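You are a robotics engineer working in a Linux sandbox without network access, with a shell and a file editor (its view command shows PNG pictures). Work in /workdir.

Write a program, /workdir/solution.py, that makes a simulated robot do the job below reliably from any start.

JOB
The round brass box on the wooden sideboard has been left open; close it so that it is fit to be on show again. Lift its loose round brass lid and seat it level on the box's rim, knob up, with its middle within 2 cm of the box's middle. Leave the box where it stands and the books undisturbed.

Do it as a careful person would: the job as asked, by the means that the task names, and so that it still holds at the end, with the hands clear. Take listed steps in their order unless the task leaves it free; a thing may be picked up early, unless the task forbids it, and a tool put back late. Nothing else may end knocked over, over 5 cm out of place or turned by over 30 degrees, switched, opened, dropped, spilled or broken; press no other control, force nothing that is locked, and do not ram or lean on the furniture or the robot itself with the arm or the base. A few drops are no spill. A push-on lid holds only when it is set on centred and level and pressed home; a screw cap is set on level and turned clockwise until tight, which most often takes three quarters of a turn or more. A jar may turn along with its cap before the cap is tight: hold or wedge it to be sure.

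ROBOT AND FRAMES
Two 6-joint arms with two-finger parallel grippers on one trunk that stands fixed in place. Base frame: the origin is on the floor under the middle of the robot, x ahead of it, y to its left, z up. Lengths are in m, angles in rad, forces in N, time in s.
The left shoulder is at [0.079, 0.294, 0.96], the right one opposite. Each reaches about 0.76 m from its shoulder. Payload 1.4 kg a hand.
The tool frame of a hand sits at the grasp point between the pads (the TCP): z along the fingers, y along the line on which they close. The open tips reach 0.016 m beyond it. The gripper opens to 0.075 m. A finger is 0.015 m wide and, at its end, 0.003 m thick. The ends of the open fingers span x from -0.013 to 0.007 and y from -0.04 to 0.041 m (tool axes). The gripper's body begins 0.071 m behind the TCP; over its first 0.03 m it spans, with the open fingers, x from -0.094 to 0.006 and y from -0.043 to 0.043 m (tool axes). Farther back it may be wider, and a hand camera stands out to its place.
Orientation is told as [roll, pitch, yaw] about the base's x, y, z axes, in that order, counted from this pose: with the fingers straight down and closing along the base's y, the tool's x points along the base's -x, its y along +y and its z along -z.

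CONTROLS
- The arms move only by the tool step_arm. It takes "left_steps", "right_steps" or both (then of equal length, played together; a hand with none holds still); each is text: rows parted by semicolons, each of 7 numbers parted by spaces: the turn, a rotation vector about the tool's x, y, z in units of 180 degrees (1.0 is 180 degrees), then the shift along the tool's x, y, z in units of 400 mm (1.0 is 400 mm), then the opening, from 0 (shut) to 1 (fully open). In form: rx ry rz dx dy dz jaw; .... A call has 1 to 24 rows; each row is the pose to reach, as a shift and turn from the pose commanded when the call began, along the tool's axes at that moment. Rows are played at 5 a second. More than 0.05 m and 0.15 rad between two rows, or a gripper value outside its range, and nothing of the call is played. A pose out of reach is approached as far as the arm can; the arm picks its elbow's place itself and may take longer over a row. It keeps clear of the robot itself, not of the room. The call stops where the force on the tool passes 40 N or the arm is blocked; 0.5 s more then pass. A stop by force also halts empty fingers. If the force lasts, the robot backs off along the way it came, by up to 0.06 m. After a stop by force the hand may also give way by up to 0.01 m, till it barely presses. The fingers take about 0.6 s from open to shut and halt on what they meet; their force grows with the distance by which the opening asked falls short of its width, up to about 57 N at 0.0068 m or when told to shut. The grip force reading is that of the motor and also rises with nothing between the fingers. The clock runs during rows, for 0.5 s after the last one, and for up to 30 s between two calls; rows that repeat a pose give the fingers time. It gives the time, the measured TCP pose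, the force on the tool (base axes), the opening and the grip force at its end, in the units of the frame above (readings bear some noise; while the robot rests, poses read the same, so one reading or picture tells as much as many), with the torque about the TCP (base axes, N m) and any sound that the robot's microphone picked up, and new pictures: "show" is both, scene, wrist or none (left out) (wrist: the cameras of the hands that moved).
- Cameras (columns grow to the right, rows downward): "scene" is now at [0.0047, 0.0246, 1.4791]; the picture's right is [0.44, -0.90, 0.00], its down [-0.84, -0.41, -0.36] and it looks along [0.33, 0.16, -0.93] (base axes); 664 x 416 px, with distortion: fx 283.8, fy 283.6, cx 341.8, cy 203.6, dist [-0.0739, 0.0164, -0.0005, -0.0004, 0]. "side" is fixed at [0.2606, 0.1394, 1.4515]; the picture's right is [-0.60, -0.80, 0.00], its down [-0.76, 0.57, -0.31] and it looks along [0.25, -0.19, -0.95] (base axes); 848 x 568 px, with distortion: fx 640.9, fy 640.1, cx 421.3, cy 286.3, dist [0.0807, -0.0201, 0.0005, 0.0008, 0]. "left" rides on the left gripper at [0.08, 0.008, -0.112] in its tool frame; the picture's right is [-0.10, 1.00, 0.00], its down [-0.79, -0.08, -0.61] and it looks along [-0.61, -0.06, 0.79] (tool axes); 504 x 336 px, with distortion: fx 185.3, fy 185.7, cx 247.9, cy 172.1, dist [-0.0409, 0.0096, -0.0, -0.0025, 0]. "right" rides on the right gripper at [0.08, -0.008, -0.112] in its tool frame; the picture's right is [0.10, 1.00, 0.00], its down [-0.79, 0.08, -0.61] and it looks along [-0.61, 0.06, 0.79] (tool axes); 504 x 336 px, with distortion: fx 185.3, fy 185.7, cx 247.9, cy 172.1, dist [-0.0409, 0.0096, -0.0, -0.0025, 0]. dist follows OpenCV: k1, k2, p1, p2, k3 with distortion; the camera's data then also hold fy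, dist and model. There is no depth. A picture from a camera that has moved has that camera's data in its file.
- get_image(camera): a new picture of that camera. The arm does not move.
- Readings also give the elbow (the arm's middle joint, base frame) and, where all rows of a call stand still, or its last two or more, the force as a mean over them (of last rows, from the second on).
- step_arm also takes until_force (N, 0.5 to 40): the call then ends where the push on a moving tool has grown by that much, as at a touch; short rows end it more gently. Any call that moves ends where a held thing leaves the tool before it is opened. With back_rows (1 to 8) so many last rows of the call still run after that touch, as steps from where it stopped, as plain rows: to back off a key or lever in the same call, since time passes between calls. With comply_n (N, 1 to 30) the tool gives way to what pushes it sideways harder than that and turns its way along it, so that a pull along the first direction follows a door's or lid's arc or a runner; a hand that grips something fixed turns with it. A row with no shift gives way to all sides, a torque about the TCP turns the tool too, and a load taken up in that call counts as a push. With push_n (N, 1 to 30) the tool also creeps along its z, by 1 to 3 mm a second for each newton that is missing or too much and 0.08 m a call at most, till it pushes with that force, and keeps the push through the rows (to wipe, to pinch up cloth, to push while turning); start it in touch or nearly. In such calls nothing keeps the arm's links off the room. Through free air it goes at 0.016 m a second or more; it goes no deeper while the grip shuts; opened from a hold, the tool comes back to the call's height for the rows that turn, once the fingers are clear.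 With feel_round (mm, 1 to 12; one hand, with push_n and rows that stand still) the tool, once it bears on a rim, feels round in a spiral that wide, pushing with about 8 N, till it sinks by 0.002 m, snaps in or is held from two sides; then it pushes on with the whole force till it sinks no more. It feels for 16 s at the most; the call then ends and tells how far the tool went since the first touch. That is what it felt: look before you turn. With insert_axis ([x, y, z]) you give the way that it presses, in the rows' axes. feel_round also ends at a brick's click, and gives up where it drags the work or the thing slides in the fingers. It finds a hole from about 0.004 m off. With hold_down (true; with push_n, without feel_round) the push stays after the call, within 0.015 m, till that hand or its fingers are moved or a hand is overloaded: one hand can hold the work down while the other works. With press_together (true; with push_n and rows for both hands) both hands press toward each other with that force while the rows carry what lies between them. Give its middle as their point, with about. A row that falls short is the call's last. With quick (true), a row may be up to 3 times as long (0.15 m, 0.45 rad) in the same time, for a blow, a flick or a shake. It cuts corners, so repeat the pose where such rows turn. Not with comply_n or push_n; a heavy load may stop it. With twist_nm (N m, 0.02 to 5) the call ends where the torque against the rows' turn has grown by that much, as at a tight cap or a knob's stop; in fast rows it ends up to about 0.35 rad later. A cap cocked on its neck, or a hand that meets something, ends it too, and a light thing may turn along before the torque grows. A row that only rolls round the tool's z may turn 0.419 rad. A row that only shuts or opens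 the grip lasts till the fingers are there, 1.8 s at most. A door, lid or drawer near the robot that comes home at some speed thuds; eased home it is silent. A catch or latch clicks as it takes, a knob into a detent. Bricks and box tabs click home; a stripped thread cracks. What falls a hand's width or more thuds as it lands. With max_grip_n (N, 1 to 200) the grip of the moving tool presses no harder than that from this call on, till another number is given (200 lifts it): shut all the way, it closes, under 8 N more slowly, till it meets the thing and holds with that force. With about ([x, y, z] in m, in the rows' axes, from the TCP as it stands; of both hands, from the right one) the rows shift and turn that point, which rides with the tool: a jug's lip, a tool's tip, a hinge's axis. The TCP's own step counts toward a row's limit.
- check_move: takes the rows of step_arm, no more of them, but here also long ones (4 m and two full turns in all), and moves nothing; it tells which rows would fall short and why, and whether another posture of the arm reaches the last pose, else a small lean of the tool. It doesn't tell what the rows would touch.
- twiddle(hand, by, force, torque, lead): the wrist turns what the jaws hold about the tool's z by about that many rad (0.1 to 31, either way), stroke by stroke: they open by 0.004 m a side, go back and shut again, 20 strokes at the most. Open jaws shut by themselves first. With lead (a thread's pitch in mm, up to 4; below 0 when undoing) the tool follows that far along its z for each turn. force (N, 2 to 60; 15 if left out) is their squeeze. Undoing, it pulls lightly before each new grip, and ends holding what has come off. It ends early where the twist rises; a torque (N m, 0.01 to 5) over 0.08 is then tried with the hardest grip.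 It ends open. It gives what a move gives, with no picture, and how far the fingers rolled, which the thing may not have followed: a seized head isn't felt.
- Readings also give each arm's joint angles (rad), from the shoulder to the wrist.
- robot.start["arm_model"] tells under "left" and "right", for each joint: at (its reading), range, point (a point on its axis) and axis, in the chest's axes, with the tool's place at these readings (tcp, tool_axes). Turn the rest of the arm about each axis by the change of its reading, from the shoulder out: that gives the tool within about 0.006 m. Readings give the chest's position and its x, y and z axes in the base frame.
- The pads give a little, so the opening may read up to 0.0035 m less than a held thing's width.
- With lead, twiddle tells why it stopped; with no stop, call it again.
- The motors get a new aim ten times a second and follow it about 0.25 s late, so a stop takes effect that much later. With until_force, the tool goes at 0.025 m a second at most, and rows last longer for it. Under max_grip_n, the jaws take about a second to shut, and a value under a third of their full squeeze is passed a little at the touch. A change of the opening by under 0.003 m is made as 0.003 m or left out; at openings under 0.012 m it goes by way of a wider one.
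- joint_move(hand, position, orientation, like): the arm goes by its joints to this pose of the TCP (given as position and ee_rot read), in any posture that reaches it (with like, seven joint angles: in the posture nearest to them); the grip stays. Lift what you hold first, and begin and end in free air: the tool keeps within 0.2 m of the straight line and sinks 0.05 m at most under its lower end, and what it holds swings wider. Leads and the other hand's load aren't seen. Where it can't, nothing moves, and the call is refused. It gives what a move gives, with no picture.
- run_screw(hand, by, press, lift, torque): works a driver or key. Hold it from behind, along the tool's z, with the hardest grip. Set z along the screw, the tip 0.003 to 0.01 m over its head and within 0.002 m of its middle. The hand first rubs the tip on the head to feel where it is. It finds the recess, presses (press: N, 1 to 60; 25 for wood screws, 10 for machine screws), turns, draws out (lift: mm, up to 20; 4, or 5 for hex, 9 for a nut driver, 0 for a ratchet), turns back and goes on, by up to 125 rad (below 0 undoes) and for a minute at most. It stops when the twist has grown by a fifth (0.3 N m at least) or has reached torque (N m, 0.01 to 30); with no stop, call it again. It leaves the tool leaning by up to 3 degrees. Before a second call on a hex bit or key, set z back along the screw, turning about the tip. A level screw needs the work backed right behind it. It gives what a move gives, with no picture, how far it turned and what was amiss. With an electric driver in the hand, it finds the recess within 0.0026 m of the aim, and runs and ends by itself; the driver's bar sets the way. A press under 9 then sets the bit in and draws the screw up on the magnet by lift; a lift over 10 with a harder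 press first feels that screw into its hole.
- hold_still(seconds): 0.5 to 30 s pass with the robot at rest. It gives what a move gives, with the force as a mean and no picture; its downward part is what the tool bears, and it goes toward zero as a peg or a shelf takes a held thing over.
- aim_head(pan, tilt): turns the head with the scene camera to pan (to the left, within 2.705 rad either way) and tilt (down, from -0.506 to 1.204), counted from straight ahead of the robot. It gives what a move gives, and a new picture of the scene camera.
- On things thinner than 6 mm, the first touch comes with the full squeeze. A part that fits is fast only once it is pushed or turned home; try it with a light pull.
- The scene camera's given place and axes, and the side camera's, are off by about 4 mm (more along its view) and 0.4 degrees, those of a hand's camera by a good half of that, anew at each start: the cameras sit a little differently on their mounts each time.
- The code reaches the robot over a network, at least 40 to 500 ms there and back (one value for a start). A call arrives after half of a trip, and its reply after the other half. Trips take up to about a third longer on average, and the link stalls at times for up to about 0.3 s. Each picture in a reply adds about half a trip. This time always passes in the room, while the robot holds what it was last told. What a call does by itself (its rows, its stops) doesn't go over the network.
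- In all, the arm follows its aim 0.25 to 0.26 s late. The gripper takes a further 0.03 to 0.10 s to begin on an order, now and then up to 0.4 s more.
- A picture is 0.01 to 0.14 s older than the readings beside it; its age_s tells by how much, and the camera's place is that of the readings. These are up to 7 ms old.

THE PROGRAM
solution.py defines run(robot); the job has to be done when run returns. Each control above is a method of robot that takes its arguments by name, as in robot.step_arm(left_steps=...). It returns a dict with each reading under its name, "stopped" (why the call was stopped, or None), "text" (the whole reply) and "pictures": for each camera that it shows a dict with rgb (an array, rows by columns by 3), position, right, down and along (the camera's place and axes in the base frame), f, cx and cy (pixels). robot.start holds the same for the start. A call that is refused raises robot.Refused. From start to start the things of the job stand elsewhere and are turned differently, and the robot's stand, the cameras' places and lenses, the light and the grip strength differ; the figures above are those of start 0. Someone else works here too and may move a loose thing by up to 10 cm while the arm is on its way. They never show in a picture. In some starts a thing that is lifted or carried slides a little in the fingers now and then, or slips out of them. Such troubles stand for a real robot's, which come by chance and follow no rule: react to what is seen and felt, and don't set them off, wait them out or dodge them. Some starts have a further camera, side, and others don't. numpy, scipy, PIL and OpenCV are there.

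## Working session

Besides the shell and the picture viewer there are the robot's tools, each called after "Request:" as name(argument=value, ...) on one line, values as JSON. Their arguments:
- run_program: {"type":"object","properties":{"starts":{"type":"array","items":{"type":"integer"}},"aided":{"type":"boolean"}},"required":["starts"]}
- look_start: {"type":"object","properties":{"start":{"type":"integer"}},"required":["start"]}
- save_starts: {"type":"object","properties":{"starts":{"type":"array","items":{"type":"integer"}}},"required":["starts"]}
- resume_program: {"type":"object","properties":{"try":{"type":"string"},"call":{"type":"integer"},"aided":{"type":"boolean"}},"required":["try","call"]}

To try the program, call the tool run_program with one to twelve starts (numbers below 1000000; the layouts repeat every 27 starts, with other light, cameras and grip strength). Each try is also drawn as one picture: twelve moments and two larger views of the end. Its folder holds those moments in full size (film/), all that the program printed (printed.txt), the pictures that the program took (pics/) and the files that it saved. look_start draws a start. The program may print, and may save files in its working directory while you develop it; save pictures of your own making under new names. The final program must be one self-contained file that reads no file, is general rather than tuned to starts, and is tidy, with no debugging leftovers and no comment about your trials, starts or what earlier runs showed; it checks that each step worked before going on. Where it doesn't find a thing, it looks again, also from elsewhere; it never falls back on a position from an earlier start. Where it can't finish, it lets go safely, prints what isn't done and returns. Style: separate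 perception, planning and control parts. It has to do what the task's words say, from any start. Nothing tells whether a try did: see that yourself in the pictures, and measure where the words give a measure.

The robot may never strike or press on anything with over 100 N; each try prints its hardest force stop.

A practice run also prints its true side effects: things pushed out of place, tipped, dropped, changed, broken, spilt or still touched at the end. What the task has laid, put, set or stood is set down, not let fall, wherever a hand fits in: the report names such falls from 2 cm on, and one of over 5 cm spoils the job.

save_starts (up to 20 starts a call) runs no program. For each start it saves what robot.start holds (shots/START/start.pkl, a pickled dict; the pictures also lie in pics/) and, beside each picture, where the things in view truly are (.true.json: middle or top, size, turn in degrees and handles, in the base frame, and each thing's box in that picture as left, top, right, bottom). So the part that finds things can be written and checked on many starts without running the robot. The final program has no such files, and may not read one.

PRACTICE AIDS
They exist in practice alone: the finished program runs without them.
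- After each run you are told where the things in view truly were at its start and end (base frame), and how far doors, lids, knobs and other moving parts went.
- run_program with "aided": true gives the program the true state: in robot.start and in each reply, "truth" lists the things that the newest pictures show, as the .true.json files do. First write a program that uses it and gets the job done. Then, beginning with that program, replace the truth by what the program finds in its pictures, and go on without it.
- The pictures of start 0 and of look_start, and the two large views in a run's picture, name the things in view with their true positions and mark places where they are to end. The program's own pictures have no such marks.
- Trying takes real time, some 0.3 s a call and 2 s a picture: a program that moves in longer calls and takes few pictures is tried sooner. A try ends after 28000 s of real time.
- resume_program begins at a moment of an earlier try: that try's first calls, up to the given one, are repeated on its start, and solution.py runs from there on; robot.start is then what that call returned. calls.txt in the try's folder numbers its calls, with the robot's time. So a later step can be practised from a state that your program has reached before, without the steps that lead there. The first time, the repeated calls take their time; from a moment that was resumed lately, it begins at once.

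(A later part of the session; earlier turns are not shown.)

```bash
cd /workdir; ls; ls dev; cat dev/build.sh; wc -l dev/p_*.py; cat dev/p_head.py dev/p_vis.py
```

```text
dev
dev_ctx2_backup
m.png
m0.png
m1.png
m2.png
m_left.png
m_right.png
m_side.png
pics
runs
shots
solution.py
start0
base.py
build.sh
cal0.py
cal1.py
cal2.py
cal3.py
cal4.py
ctl.py
data.py
e1.py
e2.py
e3.py
e4.py
e5.py
e6.py
e7.py
fr.py
fr2.py
kin.py
lg.py
lib.py
mont.py
p_ctl.py
p_dbg.py
p_head.py
p_job.py
p_plan.py
p_vis.py
reach.py
show.py
t_books.py
t_books2.py
t_capture.py
t_fit.py
t_off.py
t_plan.py
t_scene.py
t_survey.py
t_wrist.py
top.py
vis.py
x1.py
#!/bin/bash
# build.sh final | dbg [settings]
cd /workdir
cat dev/p_head.py dev/p_vis.py dev/p_plan.py dev/p_ctl.py dev/p_job.py > solution.py
if [ "$1" = dbg ]; then { cat dev/p_dbg.py; echo "USE_TRUTH=False"; echo "$2"; } >> solution.py; fi
python -c "import ast;ast.parse(open('solution.py').read())"
  155 dev/p_ctl.py
   70 dev/p_dbg.py
   87 dev/p_head.py
  190 dev/p_job.py
  271 dev/p_plan.py
  291 dev/p_vis.py
 1064 total
"""Closes the round brass box on the sideboard with its loose lid.

The head camera finds the lid, the box and the books. A hand takes the lid by its knob,
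leaning outward as far as the reach calls for, and centres it over the box with its own
camera. Where no single hand reaches both, the lid is first set down between the two arms.
"""
from dataclasses import dataclass, replace

import cv2
import numpy as np
from scipy.spatial.transform import Rotation

# ----------------------------------------------------------------------------- geometry

UP = np.array([0.0, 0.0, 1.0])
FINGERS_DOWN = np.diag([-1.0, 1.0, -1.0])


def unit(vectors):
    return vectors / np.linalg.norm(vectors, axis=-1, keepdims=True)


def turn(rotation_vector):
    return cv2.Rodrigues(np.asarray(rotation_vector, float))[0]


def turn_of(matrix):
    return Rotation.from_matrix(matrix).as_rotvec()


def turn_between(one, other):
    """The smallest rotation vector that takes one direction to the other."""
    cross = np.cross(one, other)
    return cross * np.arctan2(np.linalg.norm(cross), one @ other) / max(np.linalg.norm(cross), 1e-9)


@dataclass(frozen=True)
class Frame:
    """Where a hand's TCP is and how it is turned."""
    position: np.ndarray
    rotation: np.ndarray

    def shifted(self, shift):
        return Frame(self.position + shift, self.rotation)

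    def turned(self, rotation_vector, about):
        rotation = turn(rotation_vector)
        return Frame(about + rotation @ (self.position - about), rotation @ self.rotation)

    def drawn_back(self, back, up):
        return self.shifted(up * UP - back * self.rotation[:, 2])

    def toward(self, other, share):
        return Frame(self.position + share * (other.position - self.position),
                     self.rotation @ turn(share * turn_of(self.rotation.T @ other.rotation)))

    def place_of(self, point_in_tool):
        return self.position + self.rotation @ point_in_tool


def axis_of(pose):
    """A round thing's pose is [x, y, z of the middle of its foot, slope of its axis along x, along y]."""
    return unit(np.concatenate([pose[..., 3:], np.ones_like(pose[..., :1])], axis=-1))


def pose_of(foot, axis=UP):
    return np.r_[foot, axis[:2] / axis[2]]


def along_axis(pose, height):
    return pose[:3] + height * axis_of(pose)


def carried_along(pose, before, after):
    """The pose of a thing that rides with a hand from one frame to another."""
    rotation = after.rotation @ before.rotation.T
    return pose_of(after.position + rotation @ (pose[:3] - before.position), rotation @ axis_of(pose))


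def flat_distance(one, other):
    return np.linalg.norm(one[..., :2] - other[..., :2], axis=-1)


class Setback(Exception):
    """A step did not work; the job goes on from a fresh look."""


# ----------------------------------------------------------------------------- perception

TABLE_HEIGHT = 0.56
BOOKS_HEIGHT = 0.11
DISC_RADIUS = 0.085
PLUG_DEPTH = 0.005
KNOB_HEIGHT = 0.0333
KNOB_WIDTH = 0.020
RIM_HEIGHT = 0.045
BEAD_WIDTH = 0.0028
DARKER_OUTSIDE, DARK_LINE, BRIGHTER_OUTSIDE = -1, 0, 1
SHARP = 0.6


@dataclass(frozen=True)
class Shape:
    """A turned brass thing, measured from the middle of its foot."""
    circles: tuple    # radius, height, look and weight of the circles that show on it
    solids: tuple     # radius, bottom and top of cylinders that hide what is behind them
    middle: float     # the height at which it looks most like a flat disc


LID = Shape(circles=((0.0702, 0.0143, DARK_LINE, 1.0),           # the bead
                     (0.0830, 0.0106, DARKER_OUTSIDE, 0.4),      # the edge's upper corner
                     (0.0830, 0.0050, DARKER_OUTSIDE, 0.4)),     # and its lower one
            solids=((0.072, 0.0, 0.005), (0.083, 0.005, 0.0106), (0.069, 0.0106, 0.014), (0.045, 0.014, 0.0165)),
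            middle=0.012)
BOX = Shape(circles=((0.080, RIM_HEIGHT, DARKER_OUTSIDE, 1.0),   # the rim, outside
                     (0.077, RIM_HEIGHT, BRIGHTER_OUTSIDE, 0.6),  # and inside
                     (0.086, 0.012, DARKER_OUTSIDE, 0.7),        # the flange's edge
                     (0.080, 0.016, BRIGHTER_OUTSIDE, 0.6)),     # where the wall meets it
            solids=((0.0798, 0.0, RIM_HEIGHT),),
            middle=0.025)


class View:
    """A picture with the camera that took it."""

    def __init__(self, picture):
        self.origin = np.array(picture["position"], float)
        u, _, vt = np.linalg.svd(np.array([picture["right"], picture["down"], picture["along"]]))
        self.axes = u @ vt
        self.focal = np.array([picture["f"], picture.get("fy", picture["f"])])
        self.centre = np.array([picture["cx"], picture["cy"]])
        self.dist = np.array(picture.get("dist", np.zeros(5)), float)
        self.rgb = np.asarray(picture["rgb"], np.float32)
        self.grey = self.rgb[..., :2].mean(axis=2)
        self.size = np.array(self.grey.shape[::-1])

    def blurred(self, blur):
        return cv2.GaussianBlur(self.grey, (0, 0), blur)

    def project(self, points):
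        local = (points - self.origin) @ self.axes.T
        depth = np.maximum(local[..., 2], 1e-3)
        x, y = np.clip(local[..., 0] / depth, -3, 3), np.clip(local[..., 1] / depth, -3, 3)
        k1, k2, p1, p2, k3 = self.dist
        r2 = np.minimum(x * x + y * y, 3.5)
        gain = 1 + r2 * (k1 + r2 * (k2 + r2 * k3))
        return np.stack([x * gain + 2 * p1 * x * y + p2 * (r2 + 2 * x * x),
                         y * gain + p1 * (r2 + 2 * y * y) + 2 * p2 * x * y], -1) * self.focal + self.centre

    def inside(self, pixels, margin=0.0):
        return np.all((pixels >= margin) & (pixels <= self.size - 1 - margin), axis=-1)

    @staticmethod
    def sample(image, pixels):
        pixels = pixels.astype(np.float32)
        return cv2.remap(image, pixels[..., 0], pixels[..., 1], cv2.INTER_LINEAR, borderMode=cv2.BORDER_REPLICATE)


def placed(points, pose):
    """Points given in a thing's own axes, with the thing at one pose or at each of many."""
    axis = axis_of(pose)
    first = unit(np.cross([0.0, 1.0, 0.0], axis))
    return pose[..., None, :3] + points @ np.stack([first, np.cross(axis, first), axis], axis=-2)


def circle_points(radius, height, angles):
    return np.stack(np.broadcast_arrays(radius * np.cos(angles), radius * np.sin(angles), height), axis=-1)


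def hidden(view, points, shape, pose, margin=-0.0003):
    """Which points the shape hides from the camera."""
    axis = axis_of(pose)
    start, ray = points - pose[:3], view.origin - points
    height, climb = start @ axis, ray @ axis
    flat_start, flat_ray = start - np.outer(height, axis), ray - np.outer(climb, axis)
    climb = np.where(np.abs(climb) < 1e-6, 1e-6, climb)
    nearest = -np.sum(flat_start * flat_ray, 1) / np.maximum(np.sum(flat_ray ** 2, 1), 1e-9)
    result = np.zeros(len(points), bool)
    for radius, bottom, top in shape.solids:
        ends = np.sort([(bottom - margin - height) / climb, (top + margin - height) / climb], axis=0)
        enter, leave = np.maximum(ends[0], 0), np.minimum(ends[1], 1)
        closest = flat_start + flat_ray * np.clip(nearest, enter, leave)[:, None]
        result |= (enter < leave) & (np.linalg.norm(closest, axis=1) < radius + margin)
    return result


class Outline:
    """The points on a shape's circles that a camera can see, with the shape at about a given pose."""

    def __init__(self, view, shape, pose, cover, count):
        circles = np.repeat(np.array(shape.circles), count, axis=0)
        angles = np.arange(len(circles)) * 2 * np.pi / count
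        points = placed(circle_points(circles[:, 0], circles[:, 1], angles), pose)
        seen = view.inside(view.project(points), 4) & ~hidden(view, points, shape, pose)
        if cover is not None:
            seen &= ~hidden(view, points, LID, cover, margin=0.0006)
        radius, height, self.look, self.weight = circles[seen].T
        self.view = view
        self.points = circle_points(radius, height, angles[seen])
        self.neighbours = circle_points(radius, height, angles[seen] + 0.01)
        self.bead_width = BEAD_WIDTH * view.focal[0] / ((points[seen] - view.origin) @ view.axes[2])

    def pixels(self, pose):
        return self.view.project(placed(self.points, pose))

    def pixels_and_normals(self, pose):
        pixels = self.pixels(pose)
        tangents = self.view.project(placed(self.neighbours, pose)) - pixels
        return pixels, unit(tangents[..., ::-1] * [-1, 1] + 1e-9)

    def response(self, pixels, normals, blur):
        """How strongly the picture shows each point's kind of edge at these pixels: in grey levels, and as a contrast."""
        image = self.view.blurred(blur)
        line = self.look == DARK_LINE
        gap = np.where(line, self.bead_width / 2 + 2 * blur, 1.3 * blur)

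        def grey(offset):
            return self.view.sample(image, pixels + normals * offset[:, None])

        inner, outer = grey(-gap), grey(gap)
        core = (grey(-self.bead_width / 3) + grey(0 * gap) + grey(self.bead_width / 3)) / 3
        darker = np.minimum(inner, outer)
        strength = np.where(line, (inner + outer) / 2 - core, self.look * (outer - inner))
        return strength, np.where(line, (darker - core) / (core + 30), strength / (darker + 30))

    def scores(self, poses, blur):
        contrast = self.response(*self.pixels_and_normals(poses), blur)[1]
        return np.tanh(np.maximum(contrast, -0.03) / 0.2) @ self.weight / max(self.weight.sum(), 5.0)

    def edges(self, pose, reach):
        """For each point the best edge across the circle within reach: its pixel, its normal and its worth."""
        pixels, normals = self.pixels_and_normals(pose)
        steps = np.arange(-reach, reach + 0.25, 0.5)[:, None]
        strength, contrast = self.response(pixels + normals * steps[..., None], normals, SHARP)
        before, at, after = strength[:-2], strength[1:-1], strength[2:]
        peaks = (at >= before) & (at > after) & (contrast[1:-1] > 0.05)
        best = np.argmax(peaks * at * np.exp(-0.5 * (steps[1:-1] / reach) ** 2), axis=0), np.arange(len(pixels))
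        offsets = steps[1:-1] + 0.25 * peaks * (after - before) / np.maximum(2 * at - before - after, 1e-6)
        worth = peaks * self.weight * np.clip(contrast[1:-1] / 0.25, 0, 1)
        return pixels + normals * offsets[best][:, None], normals, worth[best]


def fit(view, shape, pose, guess, spread, cover):
    """Draws a pose onto the picture's edges; also tells which share of the outline then lies on one."""
    stiffness = np.diag(1 / spread ** 2)
    nudges = 1e-5 * np.vstack([np.zeros(5), np.eye(5)])
    for reach in (5, 3, 2, 2):
        outline = Outline(view, shape, pose, cover, 96)
        if len(outline.points) < 20:
            return pose, 0.0
        edges, normals, worth = outline.edges(pose, reach)
        for tolerance in (reach / 2, reach / 3, reach / 4):
            misses = np.sum((outline.pixels(pose + nudges) - edges) * normals, axis=-1)
            slope = (misses[1:] - misses[0]) / 1e-5
            weight = worth / (1 + (misses[0] / tolerance) ** 2) ** 2
            pose = pose - np.linalg.solve((slope * weight) @ slope.T + stiffness,
                                          slope @ (weight * misses[0]) + stiffness @ (pose - guess))
    return pose, np.average((np.abs(misses[0]) < 0.9) & (worth > 0), weights=outline.weight)


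def locate(view, shape, guess, spread, cover=None):
    """The pose near a guess at which a shape best matches the picture, and its share of matched outline."""
    random = np.random.default_rng(0)
    spread = np.array(spread)
    outline = Outline(view, shape, guess, cover, 40)
    if len(outline.points) < 8:
        return guess, 0.0
    poses = guess[None]
    for share, blur in ((1.0, 3.0), (0.4, 2.0), (0.2, 1.4), (0.1, 1.0)):
        poses = np.repeat(poses, 1600 // len(poses), axis=0) + share * spread * random.standard_normal((1600, 5))
        merit = outline.scores(poses, blur) - 0.003 * np.sum(((poses - guess) / spread) ** 2, axis=1)
        poses = poses[np.argsort(-merit)[:40]]
    return max((fit(view, shape, pose, guess, spread, cover) for pose in (guess, *poses[[0, 3, 12]])), key=lambda match: match[1])


CELL = 0.004
TRUNK_SHADOW = 0.23    # nearer than this the trunk hides the sideboard from the head


def from_above(view, height):
    """The picture laid out on a level plane in front of the robot: places and their colours."""
    x, y = np.meshgrid(np.arange(0.12, 1.0, CELL), np.arange(-0.6, 0.7, CELL), indexing="ij")
    places = np.stack([x, y, np.full_like(x, height)], -1)
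    pixels = view.project(places)
    return places, view.sample(view.rgb, pixels) * view.inside(pixels)[..., None]


def ring_mean(image, inner, outer):
    steps = np.arange(-round(outer / CELL), round(outer / CELL) + 1) * CELL
    radius = np.hypot(*np.meshgrid(steps, steps))
    kernel = ((radius >= inner) & (radius <= outer)).astype(np.float32)
    return cv2.filter2D(image, -1, kernel / kernel.sum())


def brass_discs(view, height, count=4):
    """Middles of the patches that look most like a brass disc of the right size, best first."""
    places, colours = from_above(view, height)
    yellow = np.clip(colours[..., :2].min(axis=2) - colours[..., 2], 0, None).astype(np.float32)
    score = ring_mean(yellow, 0.0, DISC_RADIUS - 0.005) - ring_mean(yellow, DISC_RADIUS + 0.005, DISC_RADIUS + 0.03)
    peaks = (score == cv2.dilate(score, np.ones((15, 15)))) & (score > 0.4 * score.max())
    return places[peaks][np.argsort(-score[peaks])[:count]]


def find_books(view, lid, box):
    """Flat places near the lid that are taken by pale things: the books, and the wall behind."""
    places, colours = from_above(view, TABLE_HEIGHT + BOOKS_HEIGHT / 2)
    colours = cv2.GaussianBlur(colours, (0, 0), 1)
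    from_lid, from_box = (np.linalg.norm(places[..., :2] - pose[:2], axis=2) for pose in (lid, box))
    darkest = colours.min(axis=2)
    white = np.median(colours[darkest > np.percentile(darkest, 88)], axis=0)
    colours = colours * white.min() / white
    wood = np.median(darkest[np.abs(np.minimum(from_lid, from_box) - 0.15) < 0.04])
    pale = (colours.min(axis=2) - 2 * np.ptp(colours, axis=2) > 1.1 * wood) & (darkest > 1.25 * wood)
    pale &= (from_lid < 0.45) & (places[..., 0] > TRUNK_SHADOW)
    pale = cv2.morphologyEx(pale.astype(np.uint8), cv2.MORPH_OPEN, np.ones((3, 3)))
    pale = cv2.morphologyEx(pale, cv2.MORPH_CLOSE, cv2.getStructuringElement(cv2.MORPH_ELLIPSE, (15, 15)))
    _, labels, stats, _ = cv2.connectedComponentsWithStats(pale)
    large = (pale > 0) & (stats[labels, cv2.CC_STAT_AREA] * CELL ** 2 > 0.004)
    return places[::2, ::2, :2][large[::2, ::2]]


def overlaps(lid, box):
    return flat_distance(lid, box) < 2 * DISC_RADIUS - 0.005


def leaning_on(box, place):
    """The pose of a lid that rests on the box's rim and on the sideboard, its middle above a place."""
    slope = RIM_HEIGHT / max(flat_distance(place, box), DISC_RADIUS)
    return np.r_[place[:2], box[2] + 0.8 * DISC_RADIUS * slope, slope * unit(place[:2] - box[:2])]


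def search(view, known_box):
    """The likeliest lid and box in the head's picture. A box that was seen before may be under the lid by now."""
    def matches(shape, guesses, spread, least):
        found = (locate(view, shape, guess, spread) for guess in guesses)
        return [(pose, match) for pose, match in found if match > least]

    def level_at(shape, height):
        return [pose_of(middle - shape.middle * UP) for middle in brass_discs(view, height + shape.middle)]

    on_rim = level_at(LID, TABLE_HEIGHT + RIM_HEIGHT)
    leaning = [leaning_on(known_box, pose) for pose in on_rim if known_box is not None and overlaps(pose, known_box)]
    lids = matches(LID, level_at(LID, TABLE_HEIGHT) + on_rim + leaning, (0.008, 0.008, 0.005, 0.05, 0.05), 0.55)
    boxes = matches(BOX, level_at(BOX, TABLE_HEIGHT), (0.008, 0.008, 0.002, 0.01, 0.01), 0.45)
    pairs = [(one + other, lid, box) for lid, one in lids for box, other in boxes if not overlaps(lid, box)]
    if known_box is not None:
        pairs += [(match + 0.5, lid, known_box) for lid, match in lids if overlaps(lid, known_box)]
    return max(pairs, key=lambda pair: pair[0])[1:] if pairs else None


def best_match(matches, least):
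    pose, match = max(matches, key=lambda match: match[1])
    return pose if match > least else None


def find_near(view, shape, guess, cover=None):
    """A thing in a hand's picture from above, when the arm's readings may still be off by some centimetres."""
    guesses = guess + 0.022 * np.vstack([np.zeros(5), np.eye(5)[:3], -np.eye(5)[:3]])
    return best_match((locate(view, shape, start, (0.014, 0.014, 0.014, 0.08, 0.08), cover) for start in guesses), 0.5)


def track_lid(view, guess):
    spreads = (0.008, 0.008, 0.006, 0.05, 0.05), (0.016, 0.016, 0.014, 0.12, 0.12)
    return best_match((locate(view, LID, guess, spread) for spread in spreads), 0.42)


def track_box(view, guess, lid):
    spreads = (0.008, 0.008, 0.006, 0.02, 0.02), (0.016, 0.016, 0.006, 0.02, 0.02)
    return best_match((locate(view, BOX, guess, spread, lid) for spread in spreads), 0.4)


def sits_home(lid, box):
    offset = lid[:3] - along_axis(box, RIM_HEIGHT - PLUG_DEPTH)
    rise = offset @ axis_of(box)
    slant = np.linalg.norm(turn_between(axis_of(lid), axis_of(box)))
    return np.linalg.norm(offset) < 0.006 and rise < 0.0025 and slant < np.radians(2.2)
```

```bash
cd /workdir; cat dev/p_plan.py dev/p_ctl.py
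```

```text
# ----------------------------------------------------------------------------- planning

CAMERA_IN_TOOL = np.array([0.08, 0.0, -0.112])
CAMERA_RADIUS = 0.022
STRAIGHTEST_ELBOW = 0.33
LEANS = np.radians(np.arange(30, 68, 2))      # of the fingers from straight down, away from the shoulder
STEEPER_LEANS = np.radians([24, 18, 12, 6, 0])
MOST_LEAN_ON_TABLE = np.radians(58)           # beyond this the hand's camera would meet the sideboard
SHORTFALLS = np.radians([0, 2, 4, 6, 8])      # lean that may be lacking at the pick, to be made up by slanting the lid
SWINGS = np.radians([0, 10, -10, 20, -20, 30, -30, 40, -40, 50, -50, 60, -60])
RELAY_COST = np.radians(13)                   # a second pick is worth this much less lean
CLEARANCE = 0.022                             # under the carried lid
OVERHEAD = BOOKS_HEIGHT + 0.05                # above the sideboard, for an empty hand on its way


class Chain:
    """An arm's kinematics, from the robot's own model of it."""

    def __init__(self, start, side):
        model = start["arm_model"][side]
        chest, origin = np.array(start["chest axes"]).T, np.array(start["chest position"])
        self.used = [index for index, axis in enumerate(model["axis"]) if any(axis)]
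        self.zero = np.array(model["at"])[self.used]
        self.lowest, self.highest = np.array(model["range"])[self.used].T
        self.lowest[2] = STRAIGHTEST_ELBOW
        self.points = np.array(model["point"])[self.used] @ chest.T + origin
        self.axes = unit(np.array(model["axis"])[self.used] @ chest.T)
        self.tool = Frame(chest @ model["tcp"] + origin,
                          Rotation.from_matrix(chest @ np.array(model["tool_axes"]).T).as_matrix())

    def forward(self, joints):
        """The tool's frame, and a point on each joint's axis and its direction."""
        link, points, axes = Frame(np.zeros(3), np.eye(3)), [], []
        for point, axis, angle in zip(self.points, self.axes, joints - self.zero):
            points.append(link.place_of(point))
            axes.append(link.rotation @ axis)
            link = link.turned(axes[-1] * angle, points[-1])
        tool = Frame(link.place_of(self.tool.position), link.rotation @ self.tool.rotation)
        return tool, np.array(points), np.array(axes)

    def inverse(self, frame, joints):
        """The joints that come nearest to a frame, and by how much they miss it."""
        for _ in range(40):
            tool, points, axes = self.forward(joints)
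            miss = np.r_[frame.position - tool.position, 0.3 * turn_of(frame.rotation @ tool.rotation.T)]
            slope = np.vstack([np.cross(axes, tool.position - points).T, 0.3 * axes.T])
            for _ in range(2):
                step = np.linalg.solve(slope.T @ slope + 1e-6 * np.eye(6), slope.T @ miss)
                slope[:, (joints <= self.lowest) & (step < 0) | (joints >= self.highest) & (step > 0)] = 0
            if np.abs(step).max() < 1e-4:
                break
            joints = np.clip(joints + step * min(1, 0.3 / np.abs(step).max()), self.lowest, self.highest)
        return joints, np.linalg.norm(miss)

    def raised(self, joints, rise):
        """The joints after the shoulder alone has raised the tool."""
        tool, points, axes = self.forward(joints)
        return joints + np.eye(6)[1] * rise / np.cross(axes[1], tool.position - points[1])[2]

    def above(self, frame, rise):
        return self.forward(self.raised(self.inverse(frame, self.zero)[0], rise))[0]

    def sinking(self, joints, drop):
        """The tool's frames before and after the shoulder alone has lowered it."""
        return self.forward(joints)[0], self.forward(self.raised(joints, -drop))[0]

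    def outward(self, place):
        return unit((place - self.points[0]) * [1, 1, 0])

    def facing(self, place, lean, swing=0.0):
        """The turn of a hand that leans toward a place, swung aside from the arm's own plane."""
        x, y, _ = self.outward(place)
        return turn((np.arctan2(y, x) + swing) * UP) @ turn([0, -lean, 0]) @ FINGERS_DOWN

    def reaches(self, frame, spare=0.0):
        return self.inverse(frame.shifted(spare * self.outward(frame.position)), self.zero)[1] < 2e-4


@dataclass(frozen=True)
class Scene:
    """Where the things are. Each arm has its own, since each arm's readings are off in their own way."""
    lid: np.ndarray
    box: np.ndarray
    books: np.ndarray

    def with_box(self, box):
        shift = box[:3] - self.box[:3]
        return Scene(self.lid + np.r_[shift, box[3:] - self.box[3:]], box, self.books + shift[:2])

    def with_lid(self, lid):
        return replace(self, lid=lid)

    def from_books(self, place):
        return flat_distance(self.books, place).min(initial=1.0)

    def ground_under(self, lid):
        """The pose of a thing that stands flat on the sideboard there."""
        return self.box if overlaps(lid, self.box) else lid


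@dataclass(frozen=True)
class Hold:
    """How a hand stands to the lid while it has the knob."""
    lean: float
    swing: float = 0.0

    @property
    def knob_in_tool(self):
        """Midway across the pads; the farther the hand has to lean, the nearer to their tips."""
        return np.array([-0.003, 0.0, np.interp(np.degrees(self.lean), [44, 54], [0.004, 0.009])])

    def frame(self, chain, lid):
        knob = along_axis(lid, KNOB_HEIGHT)
        rotation = turn(turn_between(UP, axis_of(lid))) @ chain.facing(knob, self.lean, self.swing)
        return Frame(knob - rotation @ self.knob_in_tool, rotation)


@dataclass(frozen=True)
class Move:
    """One carry of the lid by one hand: onto the box, or to a spot on the sideboard."""
    side: str
    take: Hold
    leave: Hold
    spot: np.ndarray = None

    @property
    def cost(self):
        return 2 * self.leave.lean - self.take.lean + abs(self.take.swing) / 5


def mouth_of(box):
    """The lid's pose as its plug dips into the box."""
    return pose_of(along_axis(box, RIM_HEIGHT - 0.0015), axis_of(box))


def spare_reach(lean):
    """Reach to keep in hand for errors; at the arm's limit a great deal of lean buys little of it."""
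    return np.interp(np.degrees(lean), [40, 56, 64], [0.012, 0.004, 0.0])


def camera_height(hand, ground):
    """How far the hand's camera is from touching the sideboard."""
    return hand.position[2] - ground[2] + (hand.rotation @ CAMERA_IN_TOOL) @ axis_of(ground) - CAMERA_RADIUS


def camera_is_clear(frame, scene, ground):
    for hand in (frame, frame.drawn_back(0.03, 0.02)):
        camera, height = hand.place_of(CAMERA_IN_TOOL), camera_height(hand, ground)
        if height < 0.003 or height < BOOKS_HEIGHT and scene.from_books(camera) < CAMERA_RADIUS + 0.02:
            return False
        if height < RIM_HEIGHT + 0.005 and flat_distance(camera, scene.box) < DISC_RADIUS + CAMERA_RADIUS + 0.01:
            return False
    return True


def find_hold(chain, scene, lid, lean, spare=None):
    """A hold at this lean that the arm reaches with its camera clear, swung aside no more than needed."""
    spare = spare_reach(lean) if spare is None else spare
    for swing in SWINGS:
        frame = Hold(lean, swing).frame(chain, lid)
        if camera_is_clear(frame, scene, scene.ground_under(lid)) and chain.reaches(frame, spare):
            return Hold(lean, swing)
        if swing == 0 and not chain.reaches(frame, spare):
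            break
    return None


def seating_holds(chain, scene):
    """The holds with which an arm can seat the lid, from the least lean on."""
    return list(filter(None, (find_hold(chain, scene, mouth_of(scene.box), lean) for lean in LEANS)))


def direct_move(side, chain, scene, holds):
    for shortfall in SHORTFALLS:
        for leave in holds:
            take = find_hold(chain, scene, scene.lid, leave.lean - shortfall)
            if take:
                return Move(side, take, leave)
    return None


def free_spots(scene):
    """Places for the lid, the roomiest first. Whatever lies between things that stand on the sideboard is sideboard."""
    angles = np.linspace(0, 2 * np.pi, 24)
    feet = [pose[:2] + circle_points(radius, 0.0, angles)[:, :2]
            for pose, radius in ((scene.box, DISC_RADIUS), (scene.lid, 0.04))]
    top = cv2.convexHull(np.vstack(feet + [scene.books]).astype(np.float32))
    steps = np.arange(-0.3, 0.3, 0.01)
    spots = []
    for place in scene.lid[:2] + np.stack(np.meshgrid(steps, steps), -1).reshape(-1, 2):
        room = min(cv2.pointPolygonTest(top, tuple(place), True),
                   flat_distance(place, scene.box) - 2 * DISC_RADIUS, scene.from_books(place) - DISC_RADIUS - 0.01)
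        if room > 0.012:
            spots.append((room, np.r_[place, scene.ground_under(scene.lid)[2:]]))
    return [spot for _, spot in sorted(spots, key=lambda item: -item[0])]


def relay_move(side, chains, scenes, seater, lean):
    """A carry to a spot from which the seating arm can take the lid at the lean it needs."""
    chain, scene = chains[side], scenes[side]
    holds = (find_hold(chain, scene, scene.lid, first) for first in np.r_[LEANS[0], STEEPER_LEANS, LEANS[1:]])
    take = next(filter(None, holds), None)
    for spot in free_spots(scene) if take else ():
        for_seater = spot + scenes[seater].box - scene.box
        if find_hold(chains[seater], scenes[seater], for_seater, min(lean, MOST_LEAN_ON_TABLE), 0.02):
            leave = find_hold(chain, scene, spot, take.lean, 0.01)
            if leave:
                return Move(side, take, leave, spot)
    return None


def cheapest(moves):
    return min(filter(None, moves), key=lambda move: move.cost, default=None)


def plan_move(chains, scenes):
    """The next carry: straight onto the box if one hand can do that well, else first to where the other can."""
    holds = {side: seating_holds(chain, scenes[side]) for side, chain in chains.items()}
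    able = sorted((side for side in chains if holds[side]), key=lambda side: holds[side][0].lean)
    if not able:
        return None
    direct = cheapest(direct_move(side, chains[side], scenes[side], holds[side]) for side in able)
    least_lean = holds[able[0]][0].lean
    if direct and direct.leave.lean < max(least_lean + RELAY_COST, np.radians(49)):
        return direct
    return cheapest(relay_move(side, chains, scenes, able[0], least_lean) for side in chains) or direct


def landing_frame(chain, hand, lid, target, ground, swing):
    """The frame in which a hand brings the lid, as it now holds it, to a target: as level as the arm can."""
    axis = axis_of(target)
    level = hand.turned(turn_between(axis_of(lid), axis), lid[:3]).shifted(target[:3] - lid[:3])
    sideways = turn(swing * UP) @ np.cross(UP, chain.outward(target[:3]))
    level = level.turned(axis * (turn_between(level.rotation[:, 1], sideways) @ axis), target[:3])
    for slant in sorted(np.radians(np.arange(-12, 12.5, 0.5)), key=abs):
        frame = level.turned(slant * sideways, target[:3])
        if camera_height(frame, ground) > 0 and chain.reaches(frame):
            return frame
    raise Setback("the lid cannot be brought there as it is held")


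def overhang(lid, ground):
    """How far a slanting lid's edge hangs below its middle."""
    return DISC_RADIUS * np.linalg.norm(np.cross(axis_of(lid), axis_of(ground)))


def carry_path(hand, lid, hover, box):
    """Low across the sideboard, but above the rim wherever the lid or the hand's camera is near the box."""
    path = []
    for share in np.linspace(0, 1, 12):
        frame = hand.toward(hover, share)
        pose = carried_along(lid, hand, frame)
        gap = min(flat_distance(pose, box) - DISC_RADIUS,
                  flat_distance(frame.place_of(CAMERA_IN_TOOL), box) - CAMERA_RADIUS) - DISC_RADIUS
        lowest = box[2] + overhang(pose, box) + np.interp(gap, [0.03, 0.08], [RIM_HEIGHT + CLEARANCE, 0.0])
        path.append(frame.shifted(max(lowest - pose[2], 0) * UP))
    return *path, hover


def lookout(chain, pose):
    """A frame from which a hand's camera has all of a thing in view, below the fingertips."""
    place = pose[:3] + 0.02 * UP
    lean = np.radians(np.interp(flat_distance(place, chain.points[0]), [0.35, 0.6], [10, 38]))
    return Frame(place, chain.facing(place, lean)).drawn_back(0.18, 0.0)


def overhead(frame, scene):
    """The same frame, raised if need be to pass above the books."""
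    return frame.shifted(max(scene.box[2] + OVERHEAD - frame.position[2], 0) * UP)


# ----------------------------------------------------------------------------- control

DEAD_BAND = np.array([4, 15, 8, 6.5, 6, 6]) * 1e-3       # rad that a moving joint trails its aim, by friction
GIVE = np.array([0.024, 0.024, 0.024, 0.17, 0.17, 0.17])  # rad that a joint yields to the lid, for each m of lever
READY_OPENING = 0.7
MOST_ROWS = 24


def steps_between(one, other, shift, angle):
    return int(1 + max(np.linalg.norm(other.position - one.position) / shift,
                       np.linalg.norm(turn_of(one.rotation.T @ other.rotation)) / angle))


class Arm:
    """Moves one hand. The joints are soft and stick, so each is aimed past its goal by as much as it will trail."""

    def __init__(self, robot, side):
        self.robot, self.side = robot, side
        self.chain = Chain(robot.start, side)
        self.opening = 1.0
        self.loaded = False
        self.parked = False
        self.droop, self.band = np.zeros(6), DEAD_BAND
        self._read(robot.start)
        self._set_aim(self.frame)

    def _read(self, reply):
        turned = Rotation.from_euler("xyz", reply[f"{self.side}_ee_rot"]).as_matrix()
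        self.frame = Frame(np.array(reply[f"{self.side}_position"]), turned @ FINGERS_DOWN)
        self.joints = np.array(reply[f"{self.side}_joint angles"])[self.chain.used]
        self.width = reply[f"{self.side}_grip_width"]

    def _set_aim(self, frame):
        self.aim, self.aim_joints = frame, self.chain.inverse(frame, self.joints)[0]

    def _sag(self, joints):
        tool, points, axes = self.chain.forward(joints)
        return self.loaded * GIVE * np.cross(axes, tool.position - points)[:, 2]

    def _in_short_steps(self, aims):
        steps = [self.aim_joints]
        for aim in aims:
            count = steps_between(self.chain.forward(steps[-1])[0], self.chain.forward(aim)[0], 0.035, 0.11)
            steps += list(np.linspace(steps[-1], aim, count + 1)[1:])
        return steps[1:]

    def _play(self, aims):
        """Sends the joints' aims as rows of step_arm."""
        aims = self._in_short_steps(aims)
        for first in range(0, len(aims), MOST_ROWS):
            batch = aims[first:first + MOST_ROWS]
            frames = [self.chain.forward(joints)[0] for joints in batch]
            to_tool = self.aim.rotation.T
            rows = [np.r_[turn_of(to_tool @ frame.rotation) / np.pi, to_tool @ (frame.position - self.aim.position) / 0.4,
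                          self.opening] for frame in frames]
            text = ";".join(" ".join(f"{value:.6f}" for value in row) for row in rows)
            reply = self.robot.step_arm(**{f"{self.side}_steps": text})
            self._read(reply)
            self.parked = False
            self.aim, self.aim_joints = frames[-1], batch[-1]
            trouble = reply["stopped"] or next((key for key in reply if "out of reach" in key), None)
            if trouble:
                self._set_aim(self.frame)
                raise Setback(f"{self.side} arm: {trouble}")

    def _follow(self, path, in_free_air=True):
        """Takes the joints along a path, and learns from where they stop how far they trail."""
        start = joints = self.joints
        slack = self.aim_joints - joints - self.droop - self._sag(joints)
        pull = np.clip(slack / self.band, -1, 1)
        aims = []
        for goal in path:
            pull = np.clip(pull + 3 * (goal - joints) / self.band, -1, 1)
            aims.append(goal + self.droop + self._sag(goal) + pull * self.band)
            joints = goal
        self._play(aims + aims[-1:])
        if in_free_air:
            driven = (np.abs(pull) > 0.99) & ((path[-1] - start) * pull > 0.003)
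            short = np.clip(path[-1] - self.joints, -0.012, 0.012) * driven
            self.droop = self.droop + 0.2 * short
            self.band = np.clip(self.band + 0.2 * short * pull, 0.4 * DEAD_BAND, 2 * DEAD_BAND)

    def glide(self, *frames, step=0.012):
        """Straight lines from frame to frame."""
        path, here = [self.joints], self.frame
        for frame in frames:
            count = steps_between(here, frame, step, 0.07)
            for share in np.arange(1, count + 1) / count:
                path.append(self.chain.inverse(here.toward(frame, share), path[-1])[0])
            here = frame
        self._follow(path[1:])

    def nudge(self, frame):
        """Closes a gap of a few mm across the fingers with base and wrist, which stick least."""
        across = frame.rotation[:, :2].T
        for _ in range(3):
            gap = across @ (frame.position - self.frame.position)
            if np.linalg.norm(gap) < 0.0015:
                break
            tool, points, axes = self.chain.forward(self.joints)
            goal = self.joints.copy()
            goal[[0, 3]] += np.linalg.solve(across @ np.cross(axes, tool.position - points)[[0, 3]].T, gap)
            self._follow([goal])

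    def travel(self, frame, scene):
        """Takes the empty hand to a frame, above everything on the sideboard."""
        if self.parked:
            goal = self.chain.inverse(overhead(frame, scene), self.chain.zero)[0]
            count = int(2 + np.abs(goal - self.joints).sum() / 0.12)
            self._follow(list(np.linspace(self.joints, goal, count + 1)[1:]))
        self.glide(overhead(self.frame, scene), overhead(frame, scene), frame, step=0.025)

    def set_down(self, drop):
        """Sinks by the shoulder alone, which keeps the way down exact, until the load rests on something."""
        for attempt in range(5):
            height = self.frame.position[2]
            depths = np.linspace(0, drop, int(2 + drop / 0.003))[1:]
            self._follow([self.chain.raised(self.joints, -depth) for depth in depths], in_free_air=False)
            if attempt and height - self.frame.position[2] < 0.0015:
                return
            drop = 0.005
        raise Setback("the lid met nothing to rest on")

    def grip(self):
        self.opening = 0.0
        self._play([self.aim_joints] * 3)
        self.loaded = self.has_knob()

    def has_knob(self):
        return abs(self.width - KNOB_WIDTH) < 0.005

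    def release(self):
        """Takes the strain off the joints, so that the hand stays where it is, and opens."""
        self.loaded = False
        slack = self.joints + self.droop
        self._play([slack] * 2)
        self.opening = READY_OPENING
        self._play([slack] * 3)

    def park(self):
        """Stands the hand upright, high and out of the head's view of the sideboard."""
        shoulder = self.chain.points[0]
        place = np.array([shoulder[0] + 0.25, shoulder[1] * 1.15, 0.86])
        frame = Frame(place, self.chain.facing(place, 0.0))
        like = np.insert(self.chain.inverse(frame, self.chain.zero)[0], 2, 0.0)
        reply = self.robot.joint_move(hand=self.side, position=place.tolist(), like=like.tolist(),
                                      orientation=Rotation.from_matrix(frame.rotation @ FINGERS_DOWN).as_euler("xyz").tolist())
        self._read(reply)
        self._set_aim(self.frame if reply["stopped"] else frame)
        self.parked = not reply["stopped"]

    def look(self):
        return View(self.robot.get_image(camera=self.side)["pictures"][self.side])
```

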